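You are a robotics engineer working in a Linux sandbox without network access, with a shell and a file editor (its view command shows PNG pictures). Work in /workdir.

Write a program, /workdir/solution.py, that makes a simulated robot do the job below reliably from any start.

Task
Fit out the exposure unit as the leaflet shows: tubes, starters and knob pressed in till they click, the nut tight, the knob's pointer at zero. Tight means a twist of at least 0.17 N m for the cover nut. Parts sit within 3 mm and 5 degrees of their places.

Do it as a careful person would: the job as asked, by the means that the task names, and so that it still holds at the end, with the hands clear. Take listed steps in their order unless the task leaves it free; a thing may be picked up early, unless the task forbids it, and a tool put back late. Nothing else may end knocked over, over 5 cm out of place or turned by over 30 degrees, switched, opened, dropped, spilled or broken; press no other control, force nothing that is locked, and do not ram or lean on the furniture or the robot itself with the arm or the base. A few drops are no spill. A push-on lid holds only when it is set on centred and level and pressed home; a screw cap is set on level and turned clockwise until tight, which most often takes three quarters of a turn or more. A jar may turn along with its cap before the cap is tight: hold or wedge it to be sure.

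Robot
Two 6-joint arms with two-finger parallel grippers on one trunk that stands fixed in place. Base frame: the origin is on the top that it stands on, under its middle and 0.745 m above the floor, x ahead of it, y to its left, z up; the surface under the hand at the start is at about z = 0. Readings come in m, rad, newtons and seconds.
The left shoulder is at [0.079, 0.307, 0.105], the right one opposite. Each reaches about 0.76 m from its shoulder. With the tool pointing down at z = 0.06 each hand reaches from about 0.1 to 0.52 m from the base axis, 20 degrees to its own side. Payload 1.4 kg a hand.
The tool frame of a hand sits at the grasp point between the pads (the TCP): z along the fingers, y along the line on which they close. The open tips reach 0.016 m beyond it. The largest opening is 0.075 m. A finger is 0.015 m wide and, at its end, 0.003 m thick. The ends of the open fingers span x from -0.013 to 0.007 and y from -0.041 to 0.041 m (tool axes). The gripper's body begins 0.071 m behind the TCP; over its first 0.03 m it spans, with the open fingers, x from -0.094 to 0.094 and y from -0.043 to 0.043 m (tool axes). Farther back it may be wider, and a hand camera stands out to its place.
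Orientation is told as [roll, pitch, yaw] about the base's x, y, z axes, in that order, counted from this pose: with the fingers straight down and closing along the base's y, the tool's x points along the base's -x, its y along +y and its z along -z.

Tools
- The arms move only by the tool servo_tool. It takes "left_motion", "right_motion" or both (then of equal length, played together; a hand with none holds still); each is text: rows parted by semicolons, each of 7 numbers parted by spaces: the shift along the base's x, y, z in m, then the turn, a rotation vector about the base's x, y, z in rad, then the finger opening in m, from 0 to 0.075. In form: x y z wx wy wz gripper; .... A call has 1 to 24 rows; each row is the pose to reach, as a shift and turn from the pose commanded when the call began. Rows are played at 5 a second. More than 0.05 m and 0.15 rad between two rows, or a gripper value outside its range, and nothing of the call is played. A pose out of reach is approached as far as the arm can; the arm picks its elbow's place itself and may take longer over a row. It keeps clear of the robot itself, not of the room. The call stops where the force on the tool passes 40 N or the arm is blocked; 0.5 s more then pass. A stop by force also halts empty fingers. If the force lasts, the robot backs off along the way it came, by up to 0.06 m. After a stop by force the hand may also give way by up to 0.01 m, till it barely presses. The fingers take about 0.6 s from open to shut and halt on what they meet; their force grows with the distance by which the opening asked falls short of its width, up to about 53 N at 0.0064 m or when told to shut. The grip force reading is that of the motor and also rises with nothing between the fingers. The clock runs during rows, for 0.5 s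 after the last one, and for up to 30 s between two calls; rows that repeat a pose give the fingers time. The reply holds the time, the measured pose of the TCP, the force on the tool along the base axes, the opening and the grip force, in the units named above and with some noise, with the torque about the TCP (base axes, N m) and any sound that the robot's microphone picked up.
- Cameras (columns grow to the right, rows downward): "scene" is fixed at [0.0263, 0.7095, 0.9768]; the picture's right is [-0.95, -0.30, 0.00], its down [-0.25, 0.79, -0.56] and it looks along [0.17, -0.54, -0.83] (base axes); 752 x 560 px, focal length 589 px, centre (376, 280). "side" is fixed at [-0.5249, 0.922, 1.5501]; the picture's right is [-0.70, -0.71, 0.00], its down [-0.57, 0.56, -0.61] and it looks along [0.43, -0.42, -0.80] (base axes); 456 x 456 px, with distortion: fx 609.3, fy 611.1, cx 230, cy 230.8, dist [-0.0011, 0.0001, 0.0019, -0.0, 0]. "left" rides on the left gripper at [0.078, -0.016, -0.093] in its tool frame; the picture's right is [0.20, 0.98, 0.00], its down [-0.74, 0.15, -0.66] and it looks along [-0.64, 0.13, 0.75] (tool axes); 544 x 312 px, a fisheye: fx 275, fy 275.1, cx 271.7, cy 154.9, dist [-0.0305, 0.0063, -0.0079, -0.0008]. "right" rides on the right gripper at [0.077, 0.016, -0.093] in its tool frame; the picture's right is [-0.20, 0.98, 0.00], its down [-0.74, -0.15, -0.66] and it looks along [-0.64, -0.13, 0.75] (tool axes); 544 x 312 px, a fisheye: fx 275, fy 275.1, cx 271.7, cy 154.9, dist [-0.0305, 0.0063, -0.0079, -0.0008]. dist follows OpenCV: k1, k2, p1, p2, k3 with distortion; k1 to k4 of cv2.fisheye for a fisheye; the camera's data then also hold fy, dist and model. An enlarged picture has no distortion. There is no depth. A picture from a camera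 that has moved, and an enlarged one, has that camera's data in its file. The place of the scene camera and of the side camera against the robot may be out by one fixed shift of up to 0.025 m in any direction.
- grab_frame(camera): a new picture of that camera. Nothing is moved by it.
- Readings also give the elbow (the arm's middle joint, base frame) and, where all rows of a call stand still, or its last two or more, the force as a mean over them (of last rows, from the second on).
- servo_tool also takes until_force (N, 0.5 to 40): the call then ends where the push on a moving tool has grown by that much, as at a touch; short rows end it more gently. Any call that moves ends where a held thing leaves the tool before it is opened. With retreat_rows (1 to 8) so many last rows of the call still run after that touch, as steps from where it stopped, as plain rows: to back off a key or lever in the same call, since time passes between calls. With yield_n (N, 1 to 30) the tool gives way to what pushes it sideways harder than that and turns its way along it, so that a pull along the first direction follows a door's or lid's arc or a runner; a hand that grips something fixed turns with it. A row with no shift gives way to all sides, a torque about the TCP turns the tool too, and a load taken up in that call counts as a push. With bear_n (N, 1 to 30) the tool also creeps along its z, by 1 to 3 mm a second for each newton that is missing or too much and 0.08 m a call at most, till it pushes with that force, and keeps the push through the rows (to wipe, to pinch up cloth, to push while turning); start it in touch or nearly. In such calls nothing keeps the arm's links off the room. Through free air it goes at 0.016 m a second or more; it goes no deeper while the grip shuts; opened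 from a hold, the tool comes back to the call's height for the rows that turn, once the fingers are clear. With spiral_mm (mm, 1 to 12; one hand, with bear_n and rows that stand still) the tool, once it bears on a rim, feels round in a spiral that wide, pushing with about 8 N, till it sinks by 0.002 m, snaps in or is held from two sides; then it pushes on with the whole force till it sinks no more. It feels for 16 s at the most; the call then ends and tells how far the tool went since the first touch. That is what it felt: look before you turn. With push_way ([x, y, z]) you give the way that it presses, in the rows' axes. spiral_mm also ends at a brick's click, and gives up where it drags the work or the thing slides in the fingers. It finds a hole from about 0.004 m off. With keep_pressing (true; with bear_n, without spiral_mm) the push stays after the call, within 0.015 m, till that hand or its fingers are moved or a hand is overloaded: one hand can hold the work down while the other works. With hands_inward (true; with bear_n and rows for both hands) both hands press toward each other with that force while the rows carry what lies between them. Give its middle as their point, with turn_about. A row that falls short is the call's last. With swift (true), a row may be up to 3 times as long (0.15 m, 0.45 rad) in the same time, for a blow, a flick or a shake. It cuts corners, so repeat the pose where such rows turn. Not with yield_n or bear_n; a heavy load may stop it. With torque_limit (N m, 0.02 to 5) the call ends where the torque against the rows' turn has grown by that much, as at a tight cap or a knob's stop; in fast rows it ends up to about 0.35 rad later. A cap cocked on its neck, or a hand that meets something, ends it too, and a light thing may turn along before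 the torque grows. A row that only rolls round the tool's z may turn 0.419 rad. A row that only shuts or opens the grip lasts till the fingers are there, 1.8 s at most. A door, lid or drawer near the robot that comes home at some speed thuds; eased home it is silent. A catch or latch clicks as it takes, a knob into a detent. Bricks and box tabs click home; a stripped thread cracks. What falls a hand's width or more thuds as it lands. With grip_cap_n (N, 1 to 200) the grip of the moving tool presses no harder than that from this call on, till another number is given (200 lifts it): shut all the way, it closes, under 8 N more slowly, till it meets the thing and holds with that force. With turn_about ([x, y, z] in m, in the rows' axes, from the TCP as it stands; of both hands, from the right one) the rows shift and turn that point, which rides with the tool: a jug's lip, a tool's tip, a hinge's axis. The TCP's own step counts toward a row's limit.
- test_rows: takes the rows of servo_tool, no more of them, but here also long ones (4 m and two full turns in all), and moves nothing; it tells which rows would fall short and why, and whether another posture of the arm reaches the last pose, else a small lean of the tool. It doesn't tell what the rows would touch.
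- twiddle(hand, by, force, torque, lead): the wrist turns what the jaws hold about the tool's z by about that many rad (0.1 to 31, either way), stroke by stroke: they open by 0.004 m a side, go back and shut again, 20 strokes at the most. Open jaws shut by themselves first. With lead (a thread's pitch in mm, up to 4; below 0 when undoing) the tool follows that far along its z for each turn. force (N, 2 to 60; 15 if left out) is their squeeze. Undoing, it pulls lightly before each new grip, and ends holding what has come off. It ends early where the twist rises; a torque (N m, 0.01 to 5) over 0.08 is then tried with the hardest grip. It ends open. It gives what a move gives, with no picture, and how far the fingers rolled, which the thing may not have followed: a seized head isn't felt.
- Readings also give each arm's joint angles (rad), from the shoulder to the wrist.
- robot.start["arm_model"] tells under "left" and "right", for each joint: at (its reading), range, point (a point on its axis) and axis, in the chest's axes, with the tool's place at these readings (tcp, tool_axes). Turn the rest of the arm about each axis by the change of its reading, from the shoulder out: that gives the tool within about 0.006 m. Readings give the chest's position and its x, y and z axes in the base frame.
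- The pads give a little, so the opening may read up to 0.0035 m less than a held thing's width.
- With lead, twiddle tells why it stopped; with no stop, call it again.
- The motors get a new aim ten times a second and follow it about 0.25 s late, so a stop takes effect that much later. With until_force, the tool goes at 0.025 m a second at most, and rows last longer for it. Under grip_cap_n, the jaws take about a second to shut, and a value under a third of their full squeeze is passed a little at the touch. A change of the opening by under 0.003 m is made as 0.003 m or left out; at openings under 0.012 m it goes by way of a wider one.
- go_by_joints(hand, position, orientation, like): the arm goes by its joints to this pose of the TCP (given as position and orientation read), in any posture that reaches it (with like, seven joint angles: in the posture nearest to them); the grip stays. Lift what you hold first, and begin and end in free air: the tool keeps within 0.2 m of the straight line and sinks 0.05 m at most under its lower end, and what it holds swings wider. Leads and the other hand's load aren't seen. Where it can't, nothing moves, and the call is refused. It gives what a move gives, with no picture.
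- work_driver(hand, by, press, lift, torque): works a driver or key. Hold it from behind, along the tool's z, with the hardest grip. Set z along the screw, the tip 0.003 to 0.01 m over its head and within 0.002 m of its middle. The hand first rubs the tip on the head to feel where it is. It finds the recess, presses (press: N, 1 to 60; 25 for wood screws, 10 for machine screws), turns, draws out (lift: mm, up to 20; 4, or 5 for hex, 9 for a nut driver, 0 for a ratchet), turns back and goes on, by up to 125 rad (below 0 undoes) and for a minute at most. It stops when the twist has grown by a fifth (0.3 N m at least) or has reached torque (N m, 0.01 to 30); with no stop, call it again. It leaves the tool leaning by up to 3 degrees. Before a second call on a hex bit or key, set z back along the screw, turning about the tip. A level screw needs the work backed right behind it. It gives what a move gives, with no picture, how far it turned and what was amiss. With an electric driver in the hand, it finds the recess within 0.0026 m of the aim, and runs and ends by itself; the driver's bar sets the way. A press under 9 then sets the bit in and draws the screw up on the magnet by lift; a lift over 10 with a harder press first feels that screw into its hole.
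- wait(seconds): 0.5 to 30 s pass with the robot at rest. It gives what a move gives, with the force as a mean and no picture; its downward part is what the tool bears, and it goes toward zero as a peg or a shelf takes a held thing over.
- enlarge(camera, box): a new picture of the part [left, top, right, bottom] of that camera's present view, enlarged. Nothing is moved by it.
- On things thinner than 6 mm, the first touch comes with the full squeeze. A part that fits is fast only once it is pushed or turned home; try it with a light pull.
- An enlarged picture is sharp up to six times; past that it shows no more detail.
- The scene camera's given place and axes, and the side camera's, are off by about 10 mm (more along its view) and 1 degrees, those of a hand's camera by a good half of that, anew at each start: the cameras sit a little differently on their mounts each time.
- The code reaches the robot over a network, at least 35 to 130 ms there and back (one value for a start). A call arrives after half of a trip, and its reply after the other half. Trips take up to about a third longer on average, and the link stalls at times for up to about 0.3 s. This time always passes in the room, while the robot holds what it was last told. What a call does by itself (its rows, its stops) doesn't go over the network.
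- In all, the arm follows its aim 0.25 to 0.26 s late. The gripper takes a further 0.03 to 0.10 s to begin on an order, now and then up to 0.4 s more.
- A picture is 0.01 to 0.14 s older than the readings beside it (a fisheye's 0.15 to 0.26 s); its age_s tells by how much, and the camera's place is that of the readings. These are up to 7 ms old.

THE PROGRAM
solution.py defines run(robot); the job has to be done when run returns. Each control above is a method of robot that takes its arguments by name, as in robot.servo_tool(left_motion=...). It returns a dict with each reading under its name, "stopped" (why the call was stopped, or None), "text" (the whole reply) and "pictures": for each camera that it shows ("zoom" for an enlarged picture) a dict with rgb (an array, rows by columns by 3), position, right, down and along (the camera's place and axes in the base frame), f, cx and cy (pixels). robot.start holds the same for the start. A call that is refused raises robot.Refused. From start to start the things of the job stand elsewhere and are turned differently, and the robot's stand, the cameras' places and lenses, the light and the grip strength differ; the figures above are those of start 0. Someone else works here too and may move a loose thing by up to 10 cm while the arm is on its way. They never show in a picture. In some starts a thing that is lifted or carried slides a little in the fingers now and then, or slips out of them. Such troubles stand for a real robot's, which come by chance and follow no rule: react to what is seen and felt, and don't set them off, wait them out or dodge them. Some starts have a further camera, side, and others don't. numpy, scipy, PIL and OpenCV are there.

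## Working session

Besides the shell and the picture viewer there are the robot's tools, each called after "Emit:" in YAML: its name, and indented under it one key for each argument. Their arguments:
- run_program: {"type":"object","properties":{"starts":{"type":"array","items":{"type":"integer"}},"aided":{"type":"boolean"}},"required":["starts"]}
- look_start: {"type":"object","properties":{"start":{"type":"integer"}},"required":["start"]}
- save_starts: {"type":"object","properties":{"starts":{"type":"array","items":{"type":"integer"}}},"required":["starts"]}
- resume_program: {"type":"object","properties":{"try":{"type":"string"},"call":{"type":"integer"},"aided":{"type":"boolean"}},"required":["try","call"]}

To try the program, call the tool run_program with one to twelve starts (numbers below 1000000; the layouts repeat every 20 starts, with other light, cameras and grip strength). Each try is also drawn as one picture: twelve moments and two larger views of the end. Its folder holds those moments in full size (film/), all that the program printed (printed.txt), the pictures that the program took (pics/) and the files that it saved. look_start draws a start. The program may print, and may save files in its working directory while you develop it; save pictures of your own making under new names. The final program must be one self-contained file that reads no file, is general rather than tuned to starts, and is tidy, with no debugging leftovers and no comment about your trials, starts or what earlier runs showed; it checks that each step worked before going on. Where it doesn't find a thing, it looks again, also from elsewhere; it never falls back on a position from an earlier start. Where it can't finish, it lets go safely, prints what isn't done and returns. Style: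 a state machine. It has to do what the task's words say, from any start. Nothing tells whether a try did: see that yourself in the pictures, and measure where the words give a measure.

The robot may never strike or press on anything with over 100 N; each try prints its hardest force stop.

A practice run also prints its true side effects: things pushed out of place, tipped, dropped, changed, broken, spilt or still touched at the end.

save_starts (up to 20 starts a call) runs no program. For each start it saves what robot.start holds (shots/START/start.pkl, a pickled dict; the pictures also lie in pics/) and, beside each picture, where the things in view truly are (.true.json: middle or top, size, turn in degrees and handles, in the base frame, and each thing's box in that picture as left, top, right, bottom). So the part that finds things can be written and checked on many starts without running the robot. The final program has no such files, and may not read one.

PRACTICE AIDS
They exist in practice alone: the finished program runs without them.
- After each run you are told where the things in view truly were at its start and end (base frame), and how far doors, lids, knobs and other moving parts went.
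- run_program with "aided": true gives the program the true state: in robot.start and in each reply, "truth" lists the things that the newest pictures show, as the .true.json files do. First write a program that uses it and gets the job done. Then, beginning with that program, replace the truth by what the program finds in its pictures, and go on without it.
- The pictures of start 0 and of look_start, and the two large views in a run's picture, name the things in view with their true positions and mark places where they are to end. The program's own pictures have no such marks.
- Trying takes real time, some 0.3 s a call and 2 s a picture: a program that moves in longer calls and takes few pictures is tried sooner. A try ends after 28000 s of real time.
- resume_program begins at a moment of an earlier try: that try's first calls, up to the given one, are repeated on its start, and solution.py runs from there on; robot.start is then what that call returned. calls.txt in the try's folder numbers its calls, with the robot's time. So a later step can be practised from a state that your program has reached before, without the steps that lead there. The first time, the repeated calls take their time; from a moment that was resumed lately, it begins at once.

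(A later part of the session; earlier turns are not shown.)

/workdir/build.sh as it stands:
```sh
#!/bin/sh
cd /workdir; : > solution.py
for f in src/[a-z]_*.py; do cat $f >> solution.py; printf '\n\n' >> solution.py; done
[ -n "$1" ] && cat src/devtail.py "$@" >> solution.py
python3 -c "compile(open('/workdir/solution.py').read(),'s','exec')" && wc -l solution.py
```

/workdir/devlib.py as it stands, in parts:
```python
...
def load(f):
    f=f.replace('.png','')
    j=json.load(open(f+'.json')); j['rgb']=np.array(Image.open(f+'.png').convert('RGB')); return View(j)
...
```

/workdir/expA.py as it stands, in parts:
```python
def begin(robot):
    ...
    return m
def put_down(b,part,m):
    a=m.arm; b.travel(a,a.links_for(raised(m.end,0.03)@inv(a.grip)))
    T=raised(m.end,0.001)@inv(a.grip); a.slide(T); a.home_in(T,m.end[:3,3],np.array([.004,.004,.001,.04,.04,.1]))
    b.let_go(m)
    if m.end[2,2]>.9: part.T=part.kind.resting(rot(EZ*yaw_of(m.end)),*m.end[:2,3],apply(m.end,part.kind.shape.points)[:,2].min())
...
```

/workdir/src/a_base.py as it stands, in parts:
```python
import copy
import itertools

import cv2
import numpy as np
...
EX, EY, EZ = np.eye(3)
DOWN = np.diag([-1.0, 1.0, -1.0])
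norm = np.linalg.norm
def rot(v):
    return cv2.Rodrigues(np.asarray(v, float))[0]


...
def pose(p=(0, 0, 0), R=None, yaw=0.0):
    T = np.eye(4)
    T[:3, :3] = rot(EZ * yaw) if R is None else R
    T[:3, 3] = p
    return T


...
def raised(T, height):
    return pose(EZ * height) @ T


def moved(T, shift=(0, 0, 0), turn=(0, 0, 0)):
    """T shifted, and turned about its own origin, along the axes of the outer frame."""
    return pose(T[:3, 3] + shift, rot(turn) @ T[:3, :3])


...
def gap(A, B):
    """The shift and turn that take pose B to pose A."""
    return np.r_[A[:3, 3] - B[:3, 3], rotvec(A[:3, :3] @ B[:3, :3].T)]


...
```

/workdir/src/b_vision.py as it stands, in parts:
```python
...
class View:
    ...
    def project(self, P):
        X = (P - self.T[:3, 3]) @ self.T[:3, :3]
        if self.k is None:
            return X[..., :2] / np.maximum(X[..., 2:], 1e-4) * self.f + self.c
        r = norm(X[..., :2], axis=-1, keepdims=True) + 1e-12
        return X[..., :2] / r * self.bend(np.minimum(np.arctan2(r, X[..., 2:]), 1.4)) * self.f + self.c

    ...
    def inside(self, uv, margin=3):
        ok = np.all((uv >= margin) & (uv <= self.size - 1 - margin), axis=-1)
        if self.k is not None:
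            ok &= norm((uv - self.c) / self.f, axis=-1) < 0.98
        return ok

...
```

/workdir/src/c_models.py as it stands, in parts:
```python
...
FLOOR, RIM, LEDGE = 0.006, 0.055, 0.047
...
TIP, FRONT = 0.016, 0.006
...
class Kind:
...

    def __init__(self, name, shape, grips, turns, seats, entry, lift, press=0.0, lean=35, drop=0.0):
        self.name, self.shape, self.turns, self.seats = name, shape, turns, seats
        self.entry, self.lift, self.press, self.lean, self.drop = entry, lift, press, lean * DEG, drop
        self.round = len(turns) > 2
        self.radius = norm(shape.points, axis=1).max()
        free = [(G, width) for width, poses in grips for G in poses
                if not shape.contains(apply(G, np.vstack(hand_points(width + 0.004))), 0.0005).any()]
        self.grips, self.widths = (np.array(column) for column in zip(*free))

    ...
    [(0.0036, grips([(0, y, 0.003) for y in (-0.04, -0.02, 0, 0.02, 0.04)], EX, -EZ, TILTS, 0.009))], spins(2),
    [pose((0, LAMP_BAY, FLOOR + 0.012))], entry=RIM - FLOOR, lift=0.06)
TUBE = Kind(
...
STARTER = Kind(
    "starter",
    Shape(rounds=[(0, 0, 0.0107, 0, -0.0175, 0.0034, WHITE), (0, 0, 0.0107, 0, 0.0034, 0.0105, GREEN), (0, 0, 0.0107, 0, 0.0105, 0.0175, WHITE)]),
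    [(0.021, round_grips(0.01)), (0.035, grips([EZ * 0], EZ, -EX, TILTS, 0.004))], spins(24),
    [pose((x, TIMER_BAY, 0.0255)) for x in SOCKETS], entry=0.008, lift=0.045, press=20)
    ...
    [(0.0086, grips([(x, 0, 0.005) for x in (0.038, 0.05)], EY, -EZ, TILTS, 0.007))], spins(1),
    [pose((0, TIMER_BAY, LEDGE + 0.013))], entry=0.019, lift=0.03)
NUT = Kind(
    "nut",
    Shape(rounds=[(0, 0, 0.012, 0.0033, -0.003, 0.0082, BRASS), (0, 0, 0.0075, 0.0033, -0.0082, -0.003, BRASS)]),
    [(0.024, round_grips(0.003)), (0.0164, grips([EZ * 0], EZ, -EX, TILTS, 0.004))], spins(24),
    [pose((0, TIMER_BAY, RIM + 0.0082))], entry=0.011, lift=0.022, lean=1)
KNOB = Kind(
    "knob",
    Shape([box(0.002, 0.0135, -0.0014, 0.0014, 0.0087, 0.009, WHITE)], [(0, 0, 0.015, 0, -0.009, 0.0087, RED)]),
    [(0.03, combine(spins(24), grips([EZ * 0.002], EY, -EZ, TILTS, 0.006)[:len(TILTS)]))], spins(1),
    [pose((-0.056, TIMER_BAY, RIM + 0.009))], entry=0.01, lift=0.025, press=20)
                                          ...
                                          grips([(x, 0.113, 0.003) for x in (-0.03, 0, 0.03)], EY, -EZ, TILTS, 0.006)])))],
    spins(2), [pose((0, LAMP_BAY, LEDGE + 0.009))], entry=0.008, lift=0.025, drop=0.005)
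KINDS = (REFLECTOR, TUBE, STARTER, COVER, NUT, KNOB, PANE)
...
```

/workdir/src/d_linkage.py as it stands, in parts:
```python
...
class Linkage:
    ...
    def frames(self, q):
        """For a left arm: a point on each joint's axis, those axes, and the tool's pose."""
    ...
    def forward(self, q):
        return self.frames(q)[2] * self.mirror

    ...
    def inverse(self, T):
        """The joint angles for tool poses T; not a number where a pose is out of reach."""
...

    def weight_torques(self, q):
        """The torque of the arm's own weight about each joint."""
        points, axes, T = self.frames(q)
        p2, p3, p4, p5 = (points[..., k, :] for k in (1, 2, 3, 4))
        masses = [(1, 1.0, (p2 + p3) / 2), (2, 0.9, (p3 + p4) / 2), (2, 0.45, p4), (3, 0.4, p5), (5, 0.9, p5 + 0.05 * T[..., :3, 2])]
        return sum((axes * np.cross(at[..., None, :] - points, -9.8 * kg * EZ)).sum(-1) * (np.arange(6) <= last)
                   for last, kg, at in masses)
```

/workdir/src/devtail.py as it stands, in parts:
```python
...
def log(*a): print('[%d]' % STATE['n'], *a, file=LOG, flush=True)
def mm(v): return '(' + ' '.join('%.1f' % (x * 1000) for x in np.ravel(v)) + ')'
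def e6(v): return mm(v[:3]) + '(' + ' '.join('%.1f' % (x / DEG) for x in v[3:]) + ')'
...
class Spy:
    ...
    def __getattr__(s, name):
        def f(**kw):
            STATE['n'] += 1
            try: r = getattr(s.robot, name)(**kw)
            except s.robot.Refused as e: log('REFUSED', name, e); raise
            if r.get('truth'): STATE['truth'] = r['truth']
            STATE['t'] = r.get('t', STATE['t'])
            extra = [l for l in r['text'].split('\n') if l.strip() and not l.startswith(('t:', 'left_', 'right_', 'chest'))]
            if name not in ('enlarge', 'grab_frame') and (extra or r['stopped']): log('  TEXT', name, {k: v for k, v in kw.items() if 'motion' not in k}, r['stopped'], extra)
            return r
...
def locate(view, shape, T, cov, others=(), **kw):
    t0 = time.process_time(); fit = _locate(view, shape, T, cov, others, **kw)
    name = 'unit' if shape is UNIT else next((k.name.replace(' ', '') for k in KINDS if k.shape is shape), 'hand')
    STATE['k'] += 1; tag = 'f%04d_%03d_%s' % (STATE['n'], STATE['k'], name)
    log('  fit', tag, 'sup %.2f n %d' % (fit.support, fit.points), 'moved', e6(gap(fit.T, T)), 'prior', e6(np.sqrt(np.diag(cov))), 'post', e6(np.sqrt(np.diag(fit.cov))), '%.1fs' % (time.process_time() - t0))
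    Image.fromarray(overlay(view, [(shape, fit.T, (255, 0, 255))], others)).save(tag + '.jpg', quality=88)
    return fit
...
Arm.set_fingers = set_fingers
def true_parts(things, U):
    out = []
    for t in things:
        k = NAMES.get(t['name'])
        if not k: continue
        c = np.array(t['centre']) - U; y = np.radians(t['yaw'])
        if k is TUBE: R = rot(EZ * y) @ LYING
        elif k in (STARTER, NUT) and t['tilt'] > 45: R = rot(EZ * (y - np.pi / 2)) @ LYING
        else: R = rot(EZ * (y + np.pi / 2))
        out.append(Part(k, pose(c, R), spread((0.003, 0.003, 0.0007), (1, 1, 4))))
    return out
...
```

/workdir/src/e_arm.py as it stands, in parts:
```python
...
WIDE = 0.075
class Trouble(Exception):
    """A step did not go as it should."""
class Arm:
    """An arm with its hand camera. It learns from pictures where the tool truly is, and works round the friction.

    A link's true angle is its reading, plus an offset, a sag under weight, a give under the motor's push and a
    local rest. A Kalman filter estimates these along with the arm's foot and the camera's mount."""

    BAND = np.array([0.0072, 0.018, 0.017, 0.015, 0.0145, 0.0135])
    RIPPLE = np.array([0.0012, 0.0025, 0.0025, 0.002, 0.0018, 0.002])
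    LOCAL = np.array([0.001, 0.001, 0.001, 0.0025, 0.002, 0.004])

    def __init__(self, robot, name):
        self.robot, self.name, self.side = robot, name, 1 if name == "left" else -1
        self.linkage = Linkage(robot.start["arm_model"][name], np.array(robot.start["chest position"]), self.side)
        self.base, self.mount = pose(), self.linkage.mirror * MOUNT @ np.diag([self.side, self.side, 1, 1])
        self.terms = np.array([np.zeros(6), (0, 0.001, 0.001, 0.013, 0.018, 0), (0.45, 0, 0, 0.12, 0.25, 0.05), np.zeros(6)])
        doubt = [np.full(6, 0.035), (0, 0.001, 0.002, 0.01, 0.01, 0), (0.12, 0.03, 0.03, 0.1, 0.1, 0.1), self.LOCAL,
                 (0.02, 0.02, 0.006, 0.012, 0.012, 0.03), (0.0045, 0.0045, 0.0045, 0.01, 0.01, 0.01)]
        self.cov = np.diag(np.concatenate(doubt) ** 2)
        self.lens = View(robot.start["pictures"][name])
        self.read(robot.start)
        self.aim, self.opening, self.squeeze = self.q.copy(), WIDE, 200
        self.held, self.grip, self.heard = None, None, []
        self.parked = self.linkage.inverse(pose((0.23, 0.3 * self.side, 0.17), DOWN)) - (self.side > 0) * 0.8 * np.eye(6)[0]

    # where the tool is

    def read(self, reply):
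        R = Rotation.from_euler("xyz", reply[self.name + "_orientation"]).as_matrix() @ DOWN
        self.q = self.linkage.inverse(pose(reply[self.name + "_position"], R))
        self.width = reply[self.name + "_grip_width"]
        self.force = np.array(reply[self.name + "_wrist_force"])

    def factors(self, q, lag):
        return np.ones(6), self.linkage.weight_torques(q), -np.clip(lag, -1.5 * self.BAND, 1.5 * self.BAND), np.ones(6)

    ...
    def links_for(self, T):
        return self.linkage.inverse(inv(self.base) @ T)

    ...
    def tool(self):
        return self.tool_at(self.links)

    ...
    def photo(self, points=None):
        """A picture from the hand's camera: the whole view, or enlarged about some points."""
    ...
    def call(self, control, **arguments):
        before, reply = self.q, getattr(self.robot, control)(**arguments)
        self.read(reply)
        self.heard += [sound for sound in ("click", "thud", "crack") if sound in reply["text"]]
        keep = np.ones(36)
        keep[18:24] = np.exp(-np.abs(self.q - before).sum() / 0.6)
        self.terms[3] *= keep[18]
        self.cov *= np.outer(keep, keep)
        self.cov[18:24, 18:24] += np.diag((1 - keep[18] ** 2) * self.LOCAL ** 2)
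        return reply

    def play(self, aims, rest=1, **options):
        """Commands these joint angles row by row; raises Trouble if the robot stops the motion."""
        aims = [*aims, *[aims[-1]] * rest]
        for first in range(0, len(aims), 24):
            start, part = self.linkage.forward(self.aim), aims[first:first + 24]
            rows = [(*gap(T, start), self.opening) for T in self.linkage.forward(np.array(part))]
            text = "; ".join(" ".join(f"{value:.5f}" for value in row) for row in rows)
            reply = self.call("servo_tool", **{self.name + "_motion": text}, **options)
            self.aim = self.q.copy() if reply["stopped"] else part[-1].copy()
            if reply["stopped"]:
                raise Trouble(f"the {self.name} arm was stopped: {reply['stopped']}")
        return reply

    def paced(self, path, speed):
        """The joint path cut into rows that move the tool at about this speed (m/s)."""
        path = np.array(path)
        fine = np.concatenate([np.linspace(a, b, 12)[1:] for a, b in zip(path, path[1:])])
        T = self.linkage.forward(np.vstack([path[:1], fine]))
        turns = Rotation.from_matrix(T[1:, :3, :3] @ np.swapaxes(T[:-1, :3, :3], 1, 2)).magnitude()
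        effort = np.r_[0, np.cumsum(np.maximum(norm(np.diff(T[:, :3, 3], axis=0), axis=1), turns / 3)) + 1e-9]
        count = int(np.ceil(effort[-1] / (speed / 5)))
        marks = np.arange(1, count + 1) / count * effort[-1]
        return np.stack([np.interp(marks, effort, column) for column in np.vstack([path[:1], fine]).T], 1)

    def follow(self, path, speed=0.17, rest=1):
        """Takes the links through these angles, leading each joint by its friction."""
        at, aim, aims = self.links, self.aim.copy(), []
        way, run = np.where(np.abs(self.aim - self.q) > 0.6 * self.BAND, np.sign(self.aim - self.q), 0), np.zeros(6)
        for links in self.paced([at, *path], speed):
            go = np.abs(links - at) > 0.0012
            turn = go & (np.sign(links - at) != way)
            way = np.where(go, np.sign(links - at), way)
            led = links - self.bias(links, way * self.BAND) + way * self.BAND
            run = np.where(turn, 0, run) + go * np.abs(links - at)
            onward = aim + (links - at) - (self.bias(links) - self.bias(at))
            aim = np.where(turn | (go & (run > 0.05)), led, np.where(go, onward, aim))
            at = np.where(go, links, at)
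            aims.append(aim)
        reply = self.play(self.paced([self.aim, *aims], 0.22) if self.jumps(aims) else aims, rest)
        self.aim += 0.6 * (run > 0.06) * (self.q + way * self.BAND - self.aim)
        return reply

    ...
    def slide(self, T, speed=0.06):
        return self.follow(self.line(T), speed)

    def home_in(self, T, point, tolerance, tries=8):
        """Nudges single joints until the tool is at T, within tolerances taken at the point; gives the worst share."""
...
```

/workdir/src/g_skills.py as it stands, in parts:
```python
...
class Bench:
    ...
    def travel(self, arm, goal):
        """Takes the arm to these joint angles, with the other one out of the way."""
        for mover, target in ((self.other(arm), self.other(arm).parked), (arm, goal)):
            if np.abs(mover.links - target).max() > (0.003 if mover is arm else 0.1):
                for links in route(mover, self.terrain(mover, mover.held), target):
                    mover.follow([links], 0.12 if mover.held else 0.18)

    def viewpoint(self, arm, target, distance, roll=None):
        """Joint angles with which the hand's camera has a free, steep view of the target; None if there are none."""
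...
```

View /workdir/pics/m.png

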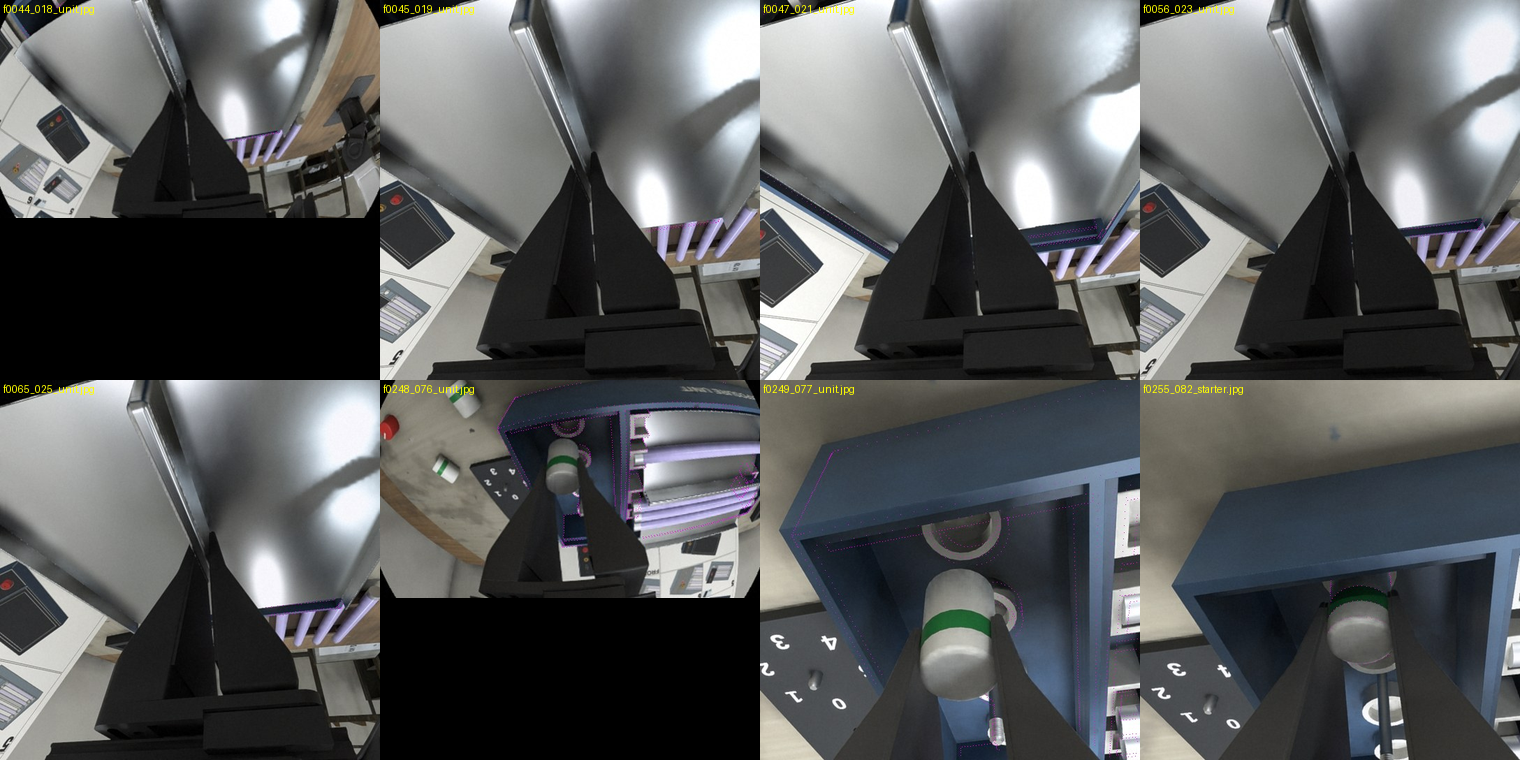

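```bash
cd /workdir && python3 - <<'E'
p='/workdir/src/e_arm.py'; s=open(p).read()
s=s.replace("""    LOCAL = np.array""","""    STIFFNESS = np.array([80, 80, 80, 10, 10, 10])
    LOCAL = np.array""")
s=s.replace("""        self.aim, self.opening, self.squeeze = self.q.copy(), WIDE, 200
        self.held, self.grip, self.heard = None, None, []
        self.parked = self.linkage.inverse(pose((0.23, 0.3 * self.side, 0.17), DOWN)) - (self.side > 0) * 0.8 * np.eye(6)[0]
""","""        self.aim, self.opening, self.squeeze = self.q.copy(), WIDE, 200
        self.held, self.grip, self.heard = None, None, []
        self.load, self.brace = np.zeros(6), np.zeros(6)
        self.parked = self.linkage.inverse(pose((0.24, 0.3 * self.side, 0.17), rot(-0.3 * EY) @ DOWN))
        self.parked[0] = -0.8 if name == "left" else 0
""")
s=s.replace("""        return np.ones(6), self.linkage.weight_torques(q), -np.clip""","""        return np.ones(6), self.linkage.weight_torques(q, *self.load.reshape(2, 3)), -np.clip""")
s=s.replace("""        self.heard += [sound for sound in ("click", "thud", "crack") if sound in reply["text"]]
""","""        self.heard += re.findall(r"snap|click|pop|thud|crack", reply["text"].partition("heard:")[2].partition("\\n")[0])
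""")
i=s.index("    def play(");j=s.index("    def paced(")
s=s[:i]+'''    def play(self, aims, rest=2, **options):
        """Commands these joint angles row by row, braced against the load; raises Trouble if the robot stops."""
        aims = np.array([*aims, *[aims[-1]] * rest])
        for part in np.split(aims, range(24, len(aims), 24)):
            braces = -self.linkage.weight_torques(part, *self.load.reshape(2, 3), own=0) / self.STIFFNESS
            start = self.linkage.forward(self.aim + self.brace)
            rows = [(*gap(T, start), self.opening) for T in self.linkage.forward(part + braces)]
            text = "; ".join(" ".join(f"{value:.5f}" for value in row) for row in rows)
            reply = self.call("servo_tool", **{self.name + "_motion": text}, **options)
            self.aim, self.brace = (self.q.copy(), np.zeros(6)) if reply["stopped"] else (part[-1].copy(), braces[-1])
            if reply["stopped"]:
                raise Trouble(f"the {self.name} arm was stopped: {reply['stopped']}")
        return reply

    def bear(self, push=0.0):
        """Sets the load that the next rows brace against: the held part's weight, less a downward push (N) on it."""
        weight, point = (self.held.kind.weight, self.grip[:3, 3]) if self.held else (0.0, TIP * EZ)
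        self.load = np.r_[(push - weight) * EZ, point * (1, self.side, 1)]

'''+s[j:]
s=s.replace("""        marks = np.arange(1, count + 1) / count * effort[-1]
""","""        steps = np.r_[0.5, np.ones(count - 1), 0.5, 0.25] if count > 1 else np.ones(1)
        marks = steps.cumsum() / steps.sum() * effort[-1]
""")
s=s.replace("def follow(self, path, speed=0.17, rest=1):","def follow(self, path, speed=0.17, rest=3):")
s=s.replace("0.6 * (run > 0.06)","0.6 * (run > 0.025)")
open(p,'w').write(s)
p='/workdir/src/a_base.py'; s=open(p).read()
s=s.replace("import copy\nimport itertools\n","import itertools\nimport re\n")
open(p,'w').write(s)
p='/workdir/src/d_linkage.py'; s=open(p).read()
i=s.index("    def weight_torques")
s=s[:i]+'''    def weight_torques(self, q, force, point, own=1):
        """The torque about each joint from the arm's own weight and from a vertical force at a point of the tool."""
        points, axes, T = self.frames(q)
        p2, p3, p4, p5 = (points[..., k, :] for k in (1, 2, 3, 4))
        masses = [(1, 1.0, (p2 + p3) / 2), (2, 0.9, (p3 + p4) / 2), (2, 0.45, p4), (3, 0.4, p5), (5, 0.9, p5 + 0.05 * T[..., :3, 2])]
        loads = [(last, -9.8 * kg * own * EZ, at) for last, kg, at in masses] + [(5, force, T[..., :3, :3] @ point + T[..., :3, 3])]
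        return sum((axes * np.cross(at[..., None, :] - points, f)).sum(-1) * (np.arange(6) <= last) for last, f, at in loads)
'''
open(p,'w').write(s)
p='/workdir/src/c_models.py'; s=open(p).read()
s=s.replace("lean=35, drop=0.0):","lean=35, drop=0.0, weight=0.2):").replace("        self.round = len(turns) > 2\n","        self.weight, self.round = weight, len(turns) > 2\n")
s=s.replace("entry=RIM - FLOOR, lift=0.06)","entry=RIM - FLOOR, lift=0.06, weight=1.8)").replace("entry=0.019, lift=0.03)","entry=0.019, lift=0.03, weight=1.2)").replace("lift=0.025, drop=0.005)","lift=0.025, drop=0.005, weight=2.0)")
open(p,'w').write(s)
p='/workdir/src/devtail.py'; s=open(p).read()
s=s.replace("not l.startswith(('t:', 'left_', 'right_', 'chest'))","not l.startswith(('t:', 'left_', 'right_', 'chest', 'left joints', 'right joints', 'stops so far'))")
s=s.replace("'prior', e6(np.sqrt(np.diag(cov))), 'post', e6(np.sqrt(np.diag(fit.cov))), '%.1fs' % (time.process_time() - t0))","'pri', mm(np.sqrt(np.diag(cov))[:3]), 'post', mm(np.sqrt(np.diag(fit.cov))[:3]))")
s=s.replace("def true_parts(","""TRACE = []
_call = Arm.call
def call(self, control, **kw):
    e = dict(n=STATE['n'] + 1, name=self.name, control=control, kw=kw, aim0=self.aim.copy(), brace0=self.brace.copy(), q0=self.q.copy(), load=self.load.copy(), held=self.held and self.held.kind.name)
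    r = _call(self, control, **kw); e.update(q=self.q.copy(), force=self.force, stopped=r['stopped'], text=r['text']); TRACE.append(e); return r
Arm.call = call
def true_parts(""")
open(p,'w').write(s)
s=open('/workdir/expA.py').read()
open('/workdir/expcommon.py','w').write(s[:s.index('def put_down')])
E
cat > expB.py <<'E'
PLACES=[(1,(-0.15,-0.27)),(1,(-0.1,-0.47)),(1,(0.1,-0.38)),(1,(0.04,-0.22)),(0,(-0.1,0.33)),(0,(0.13,0.38)),(0,(-0.18,0.0))]
def run(robot):
    b=begin(robot); out=dict(U=b.U,truth=robot.start['truth'],views=[],zooms=[]); done=[]
    for k,xy in PLACES:
        a=b.arms[k]; q=b.viewpoint(a,np.r_[xy,0.01],0.3)
        if q is None: log('no viewpoint',xy); continue
        b.travel(a,q); v=a.photo(); out['views'].append(dict(rgb=v.rgb,T=v.T,f=v.f,c=v.c,k=v.k,tool=a.tool,width=a.width,xy=xy,arm=k))
        out['truth2']=out.get('truth2',[])+[STATE['truth']]
        for p in b.parts:
            uv=v.project(p.T[:3,3])
            if p.kind in (STARTER,NUT,KNOB) and p not in done and v.inside(uv,25) and uv[1]<170 and norm(p.T[:3,3]-v.T[:3,3])<0.4:
                done.append(p); z=a.photo(p.T[:3,3]+0.035*np.r_[np.eye(3),-np.eye(3)])
                out['zooms'].append(dict(rgb=z.rgb,T=z.T,f=z.f,c=z.c,k=z.k,tool=a.tool,width=a.width,kind=p.kind.name,at=p.T[:3,3]))
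    a=b.arms[0]; b.travel(a,a.parked)
    out['scene']=robot.grab_frame(camera='scene')['pictures']['scene']
    rng=np.random.default_rng(int(abs(b.parts[0].T[0,3])*1e4))
    for a,c in zip(b.arms,((-0.03,0.04,0.11),(-0.05,-0.15,0.11))):
        T0=pose(c,rot(EY*-0.25)@rot(EZ*rng.uniform(-1,1))@DOWN)
        b.travel(a,a.links_for(raised(T0,0.02))); q=a.q; a.call('wait',seconds=0.5); log('drift',a.q-q)
        for i in range(5):
            T=moved(T0,rng.normal(0,0.003,3),rng.normal(0,0.02,3)); a.slide(T)
            a.home_in(T,T[:3,3],np.array([.0005,.0005,.001,.02,.02,.02]),tries=4)
            a.slide(raised(T,-0.01),0.02); a.slide(raised(T,0.025))
    out['trace']=TRACE; out['model']=robot.start['arm_model']; out['start']={k:v for k,v in robot.start.items() if k!='pictures'}
    pickle.dump(out,open('data.pkl','wb'))
E
./build.sh expcommon.py expB.py
```

```text
1254 solution.py
```

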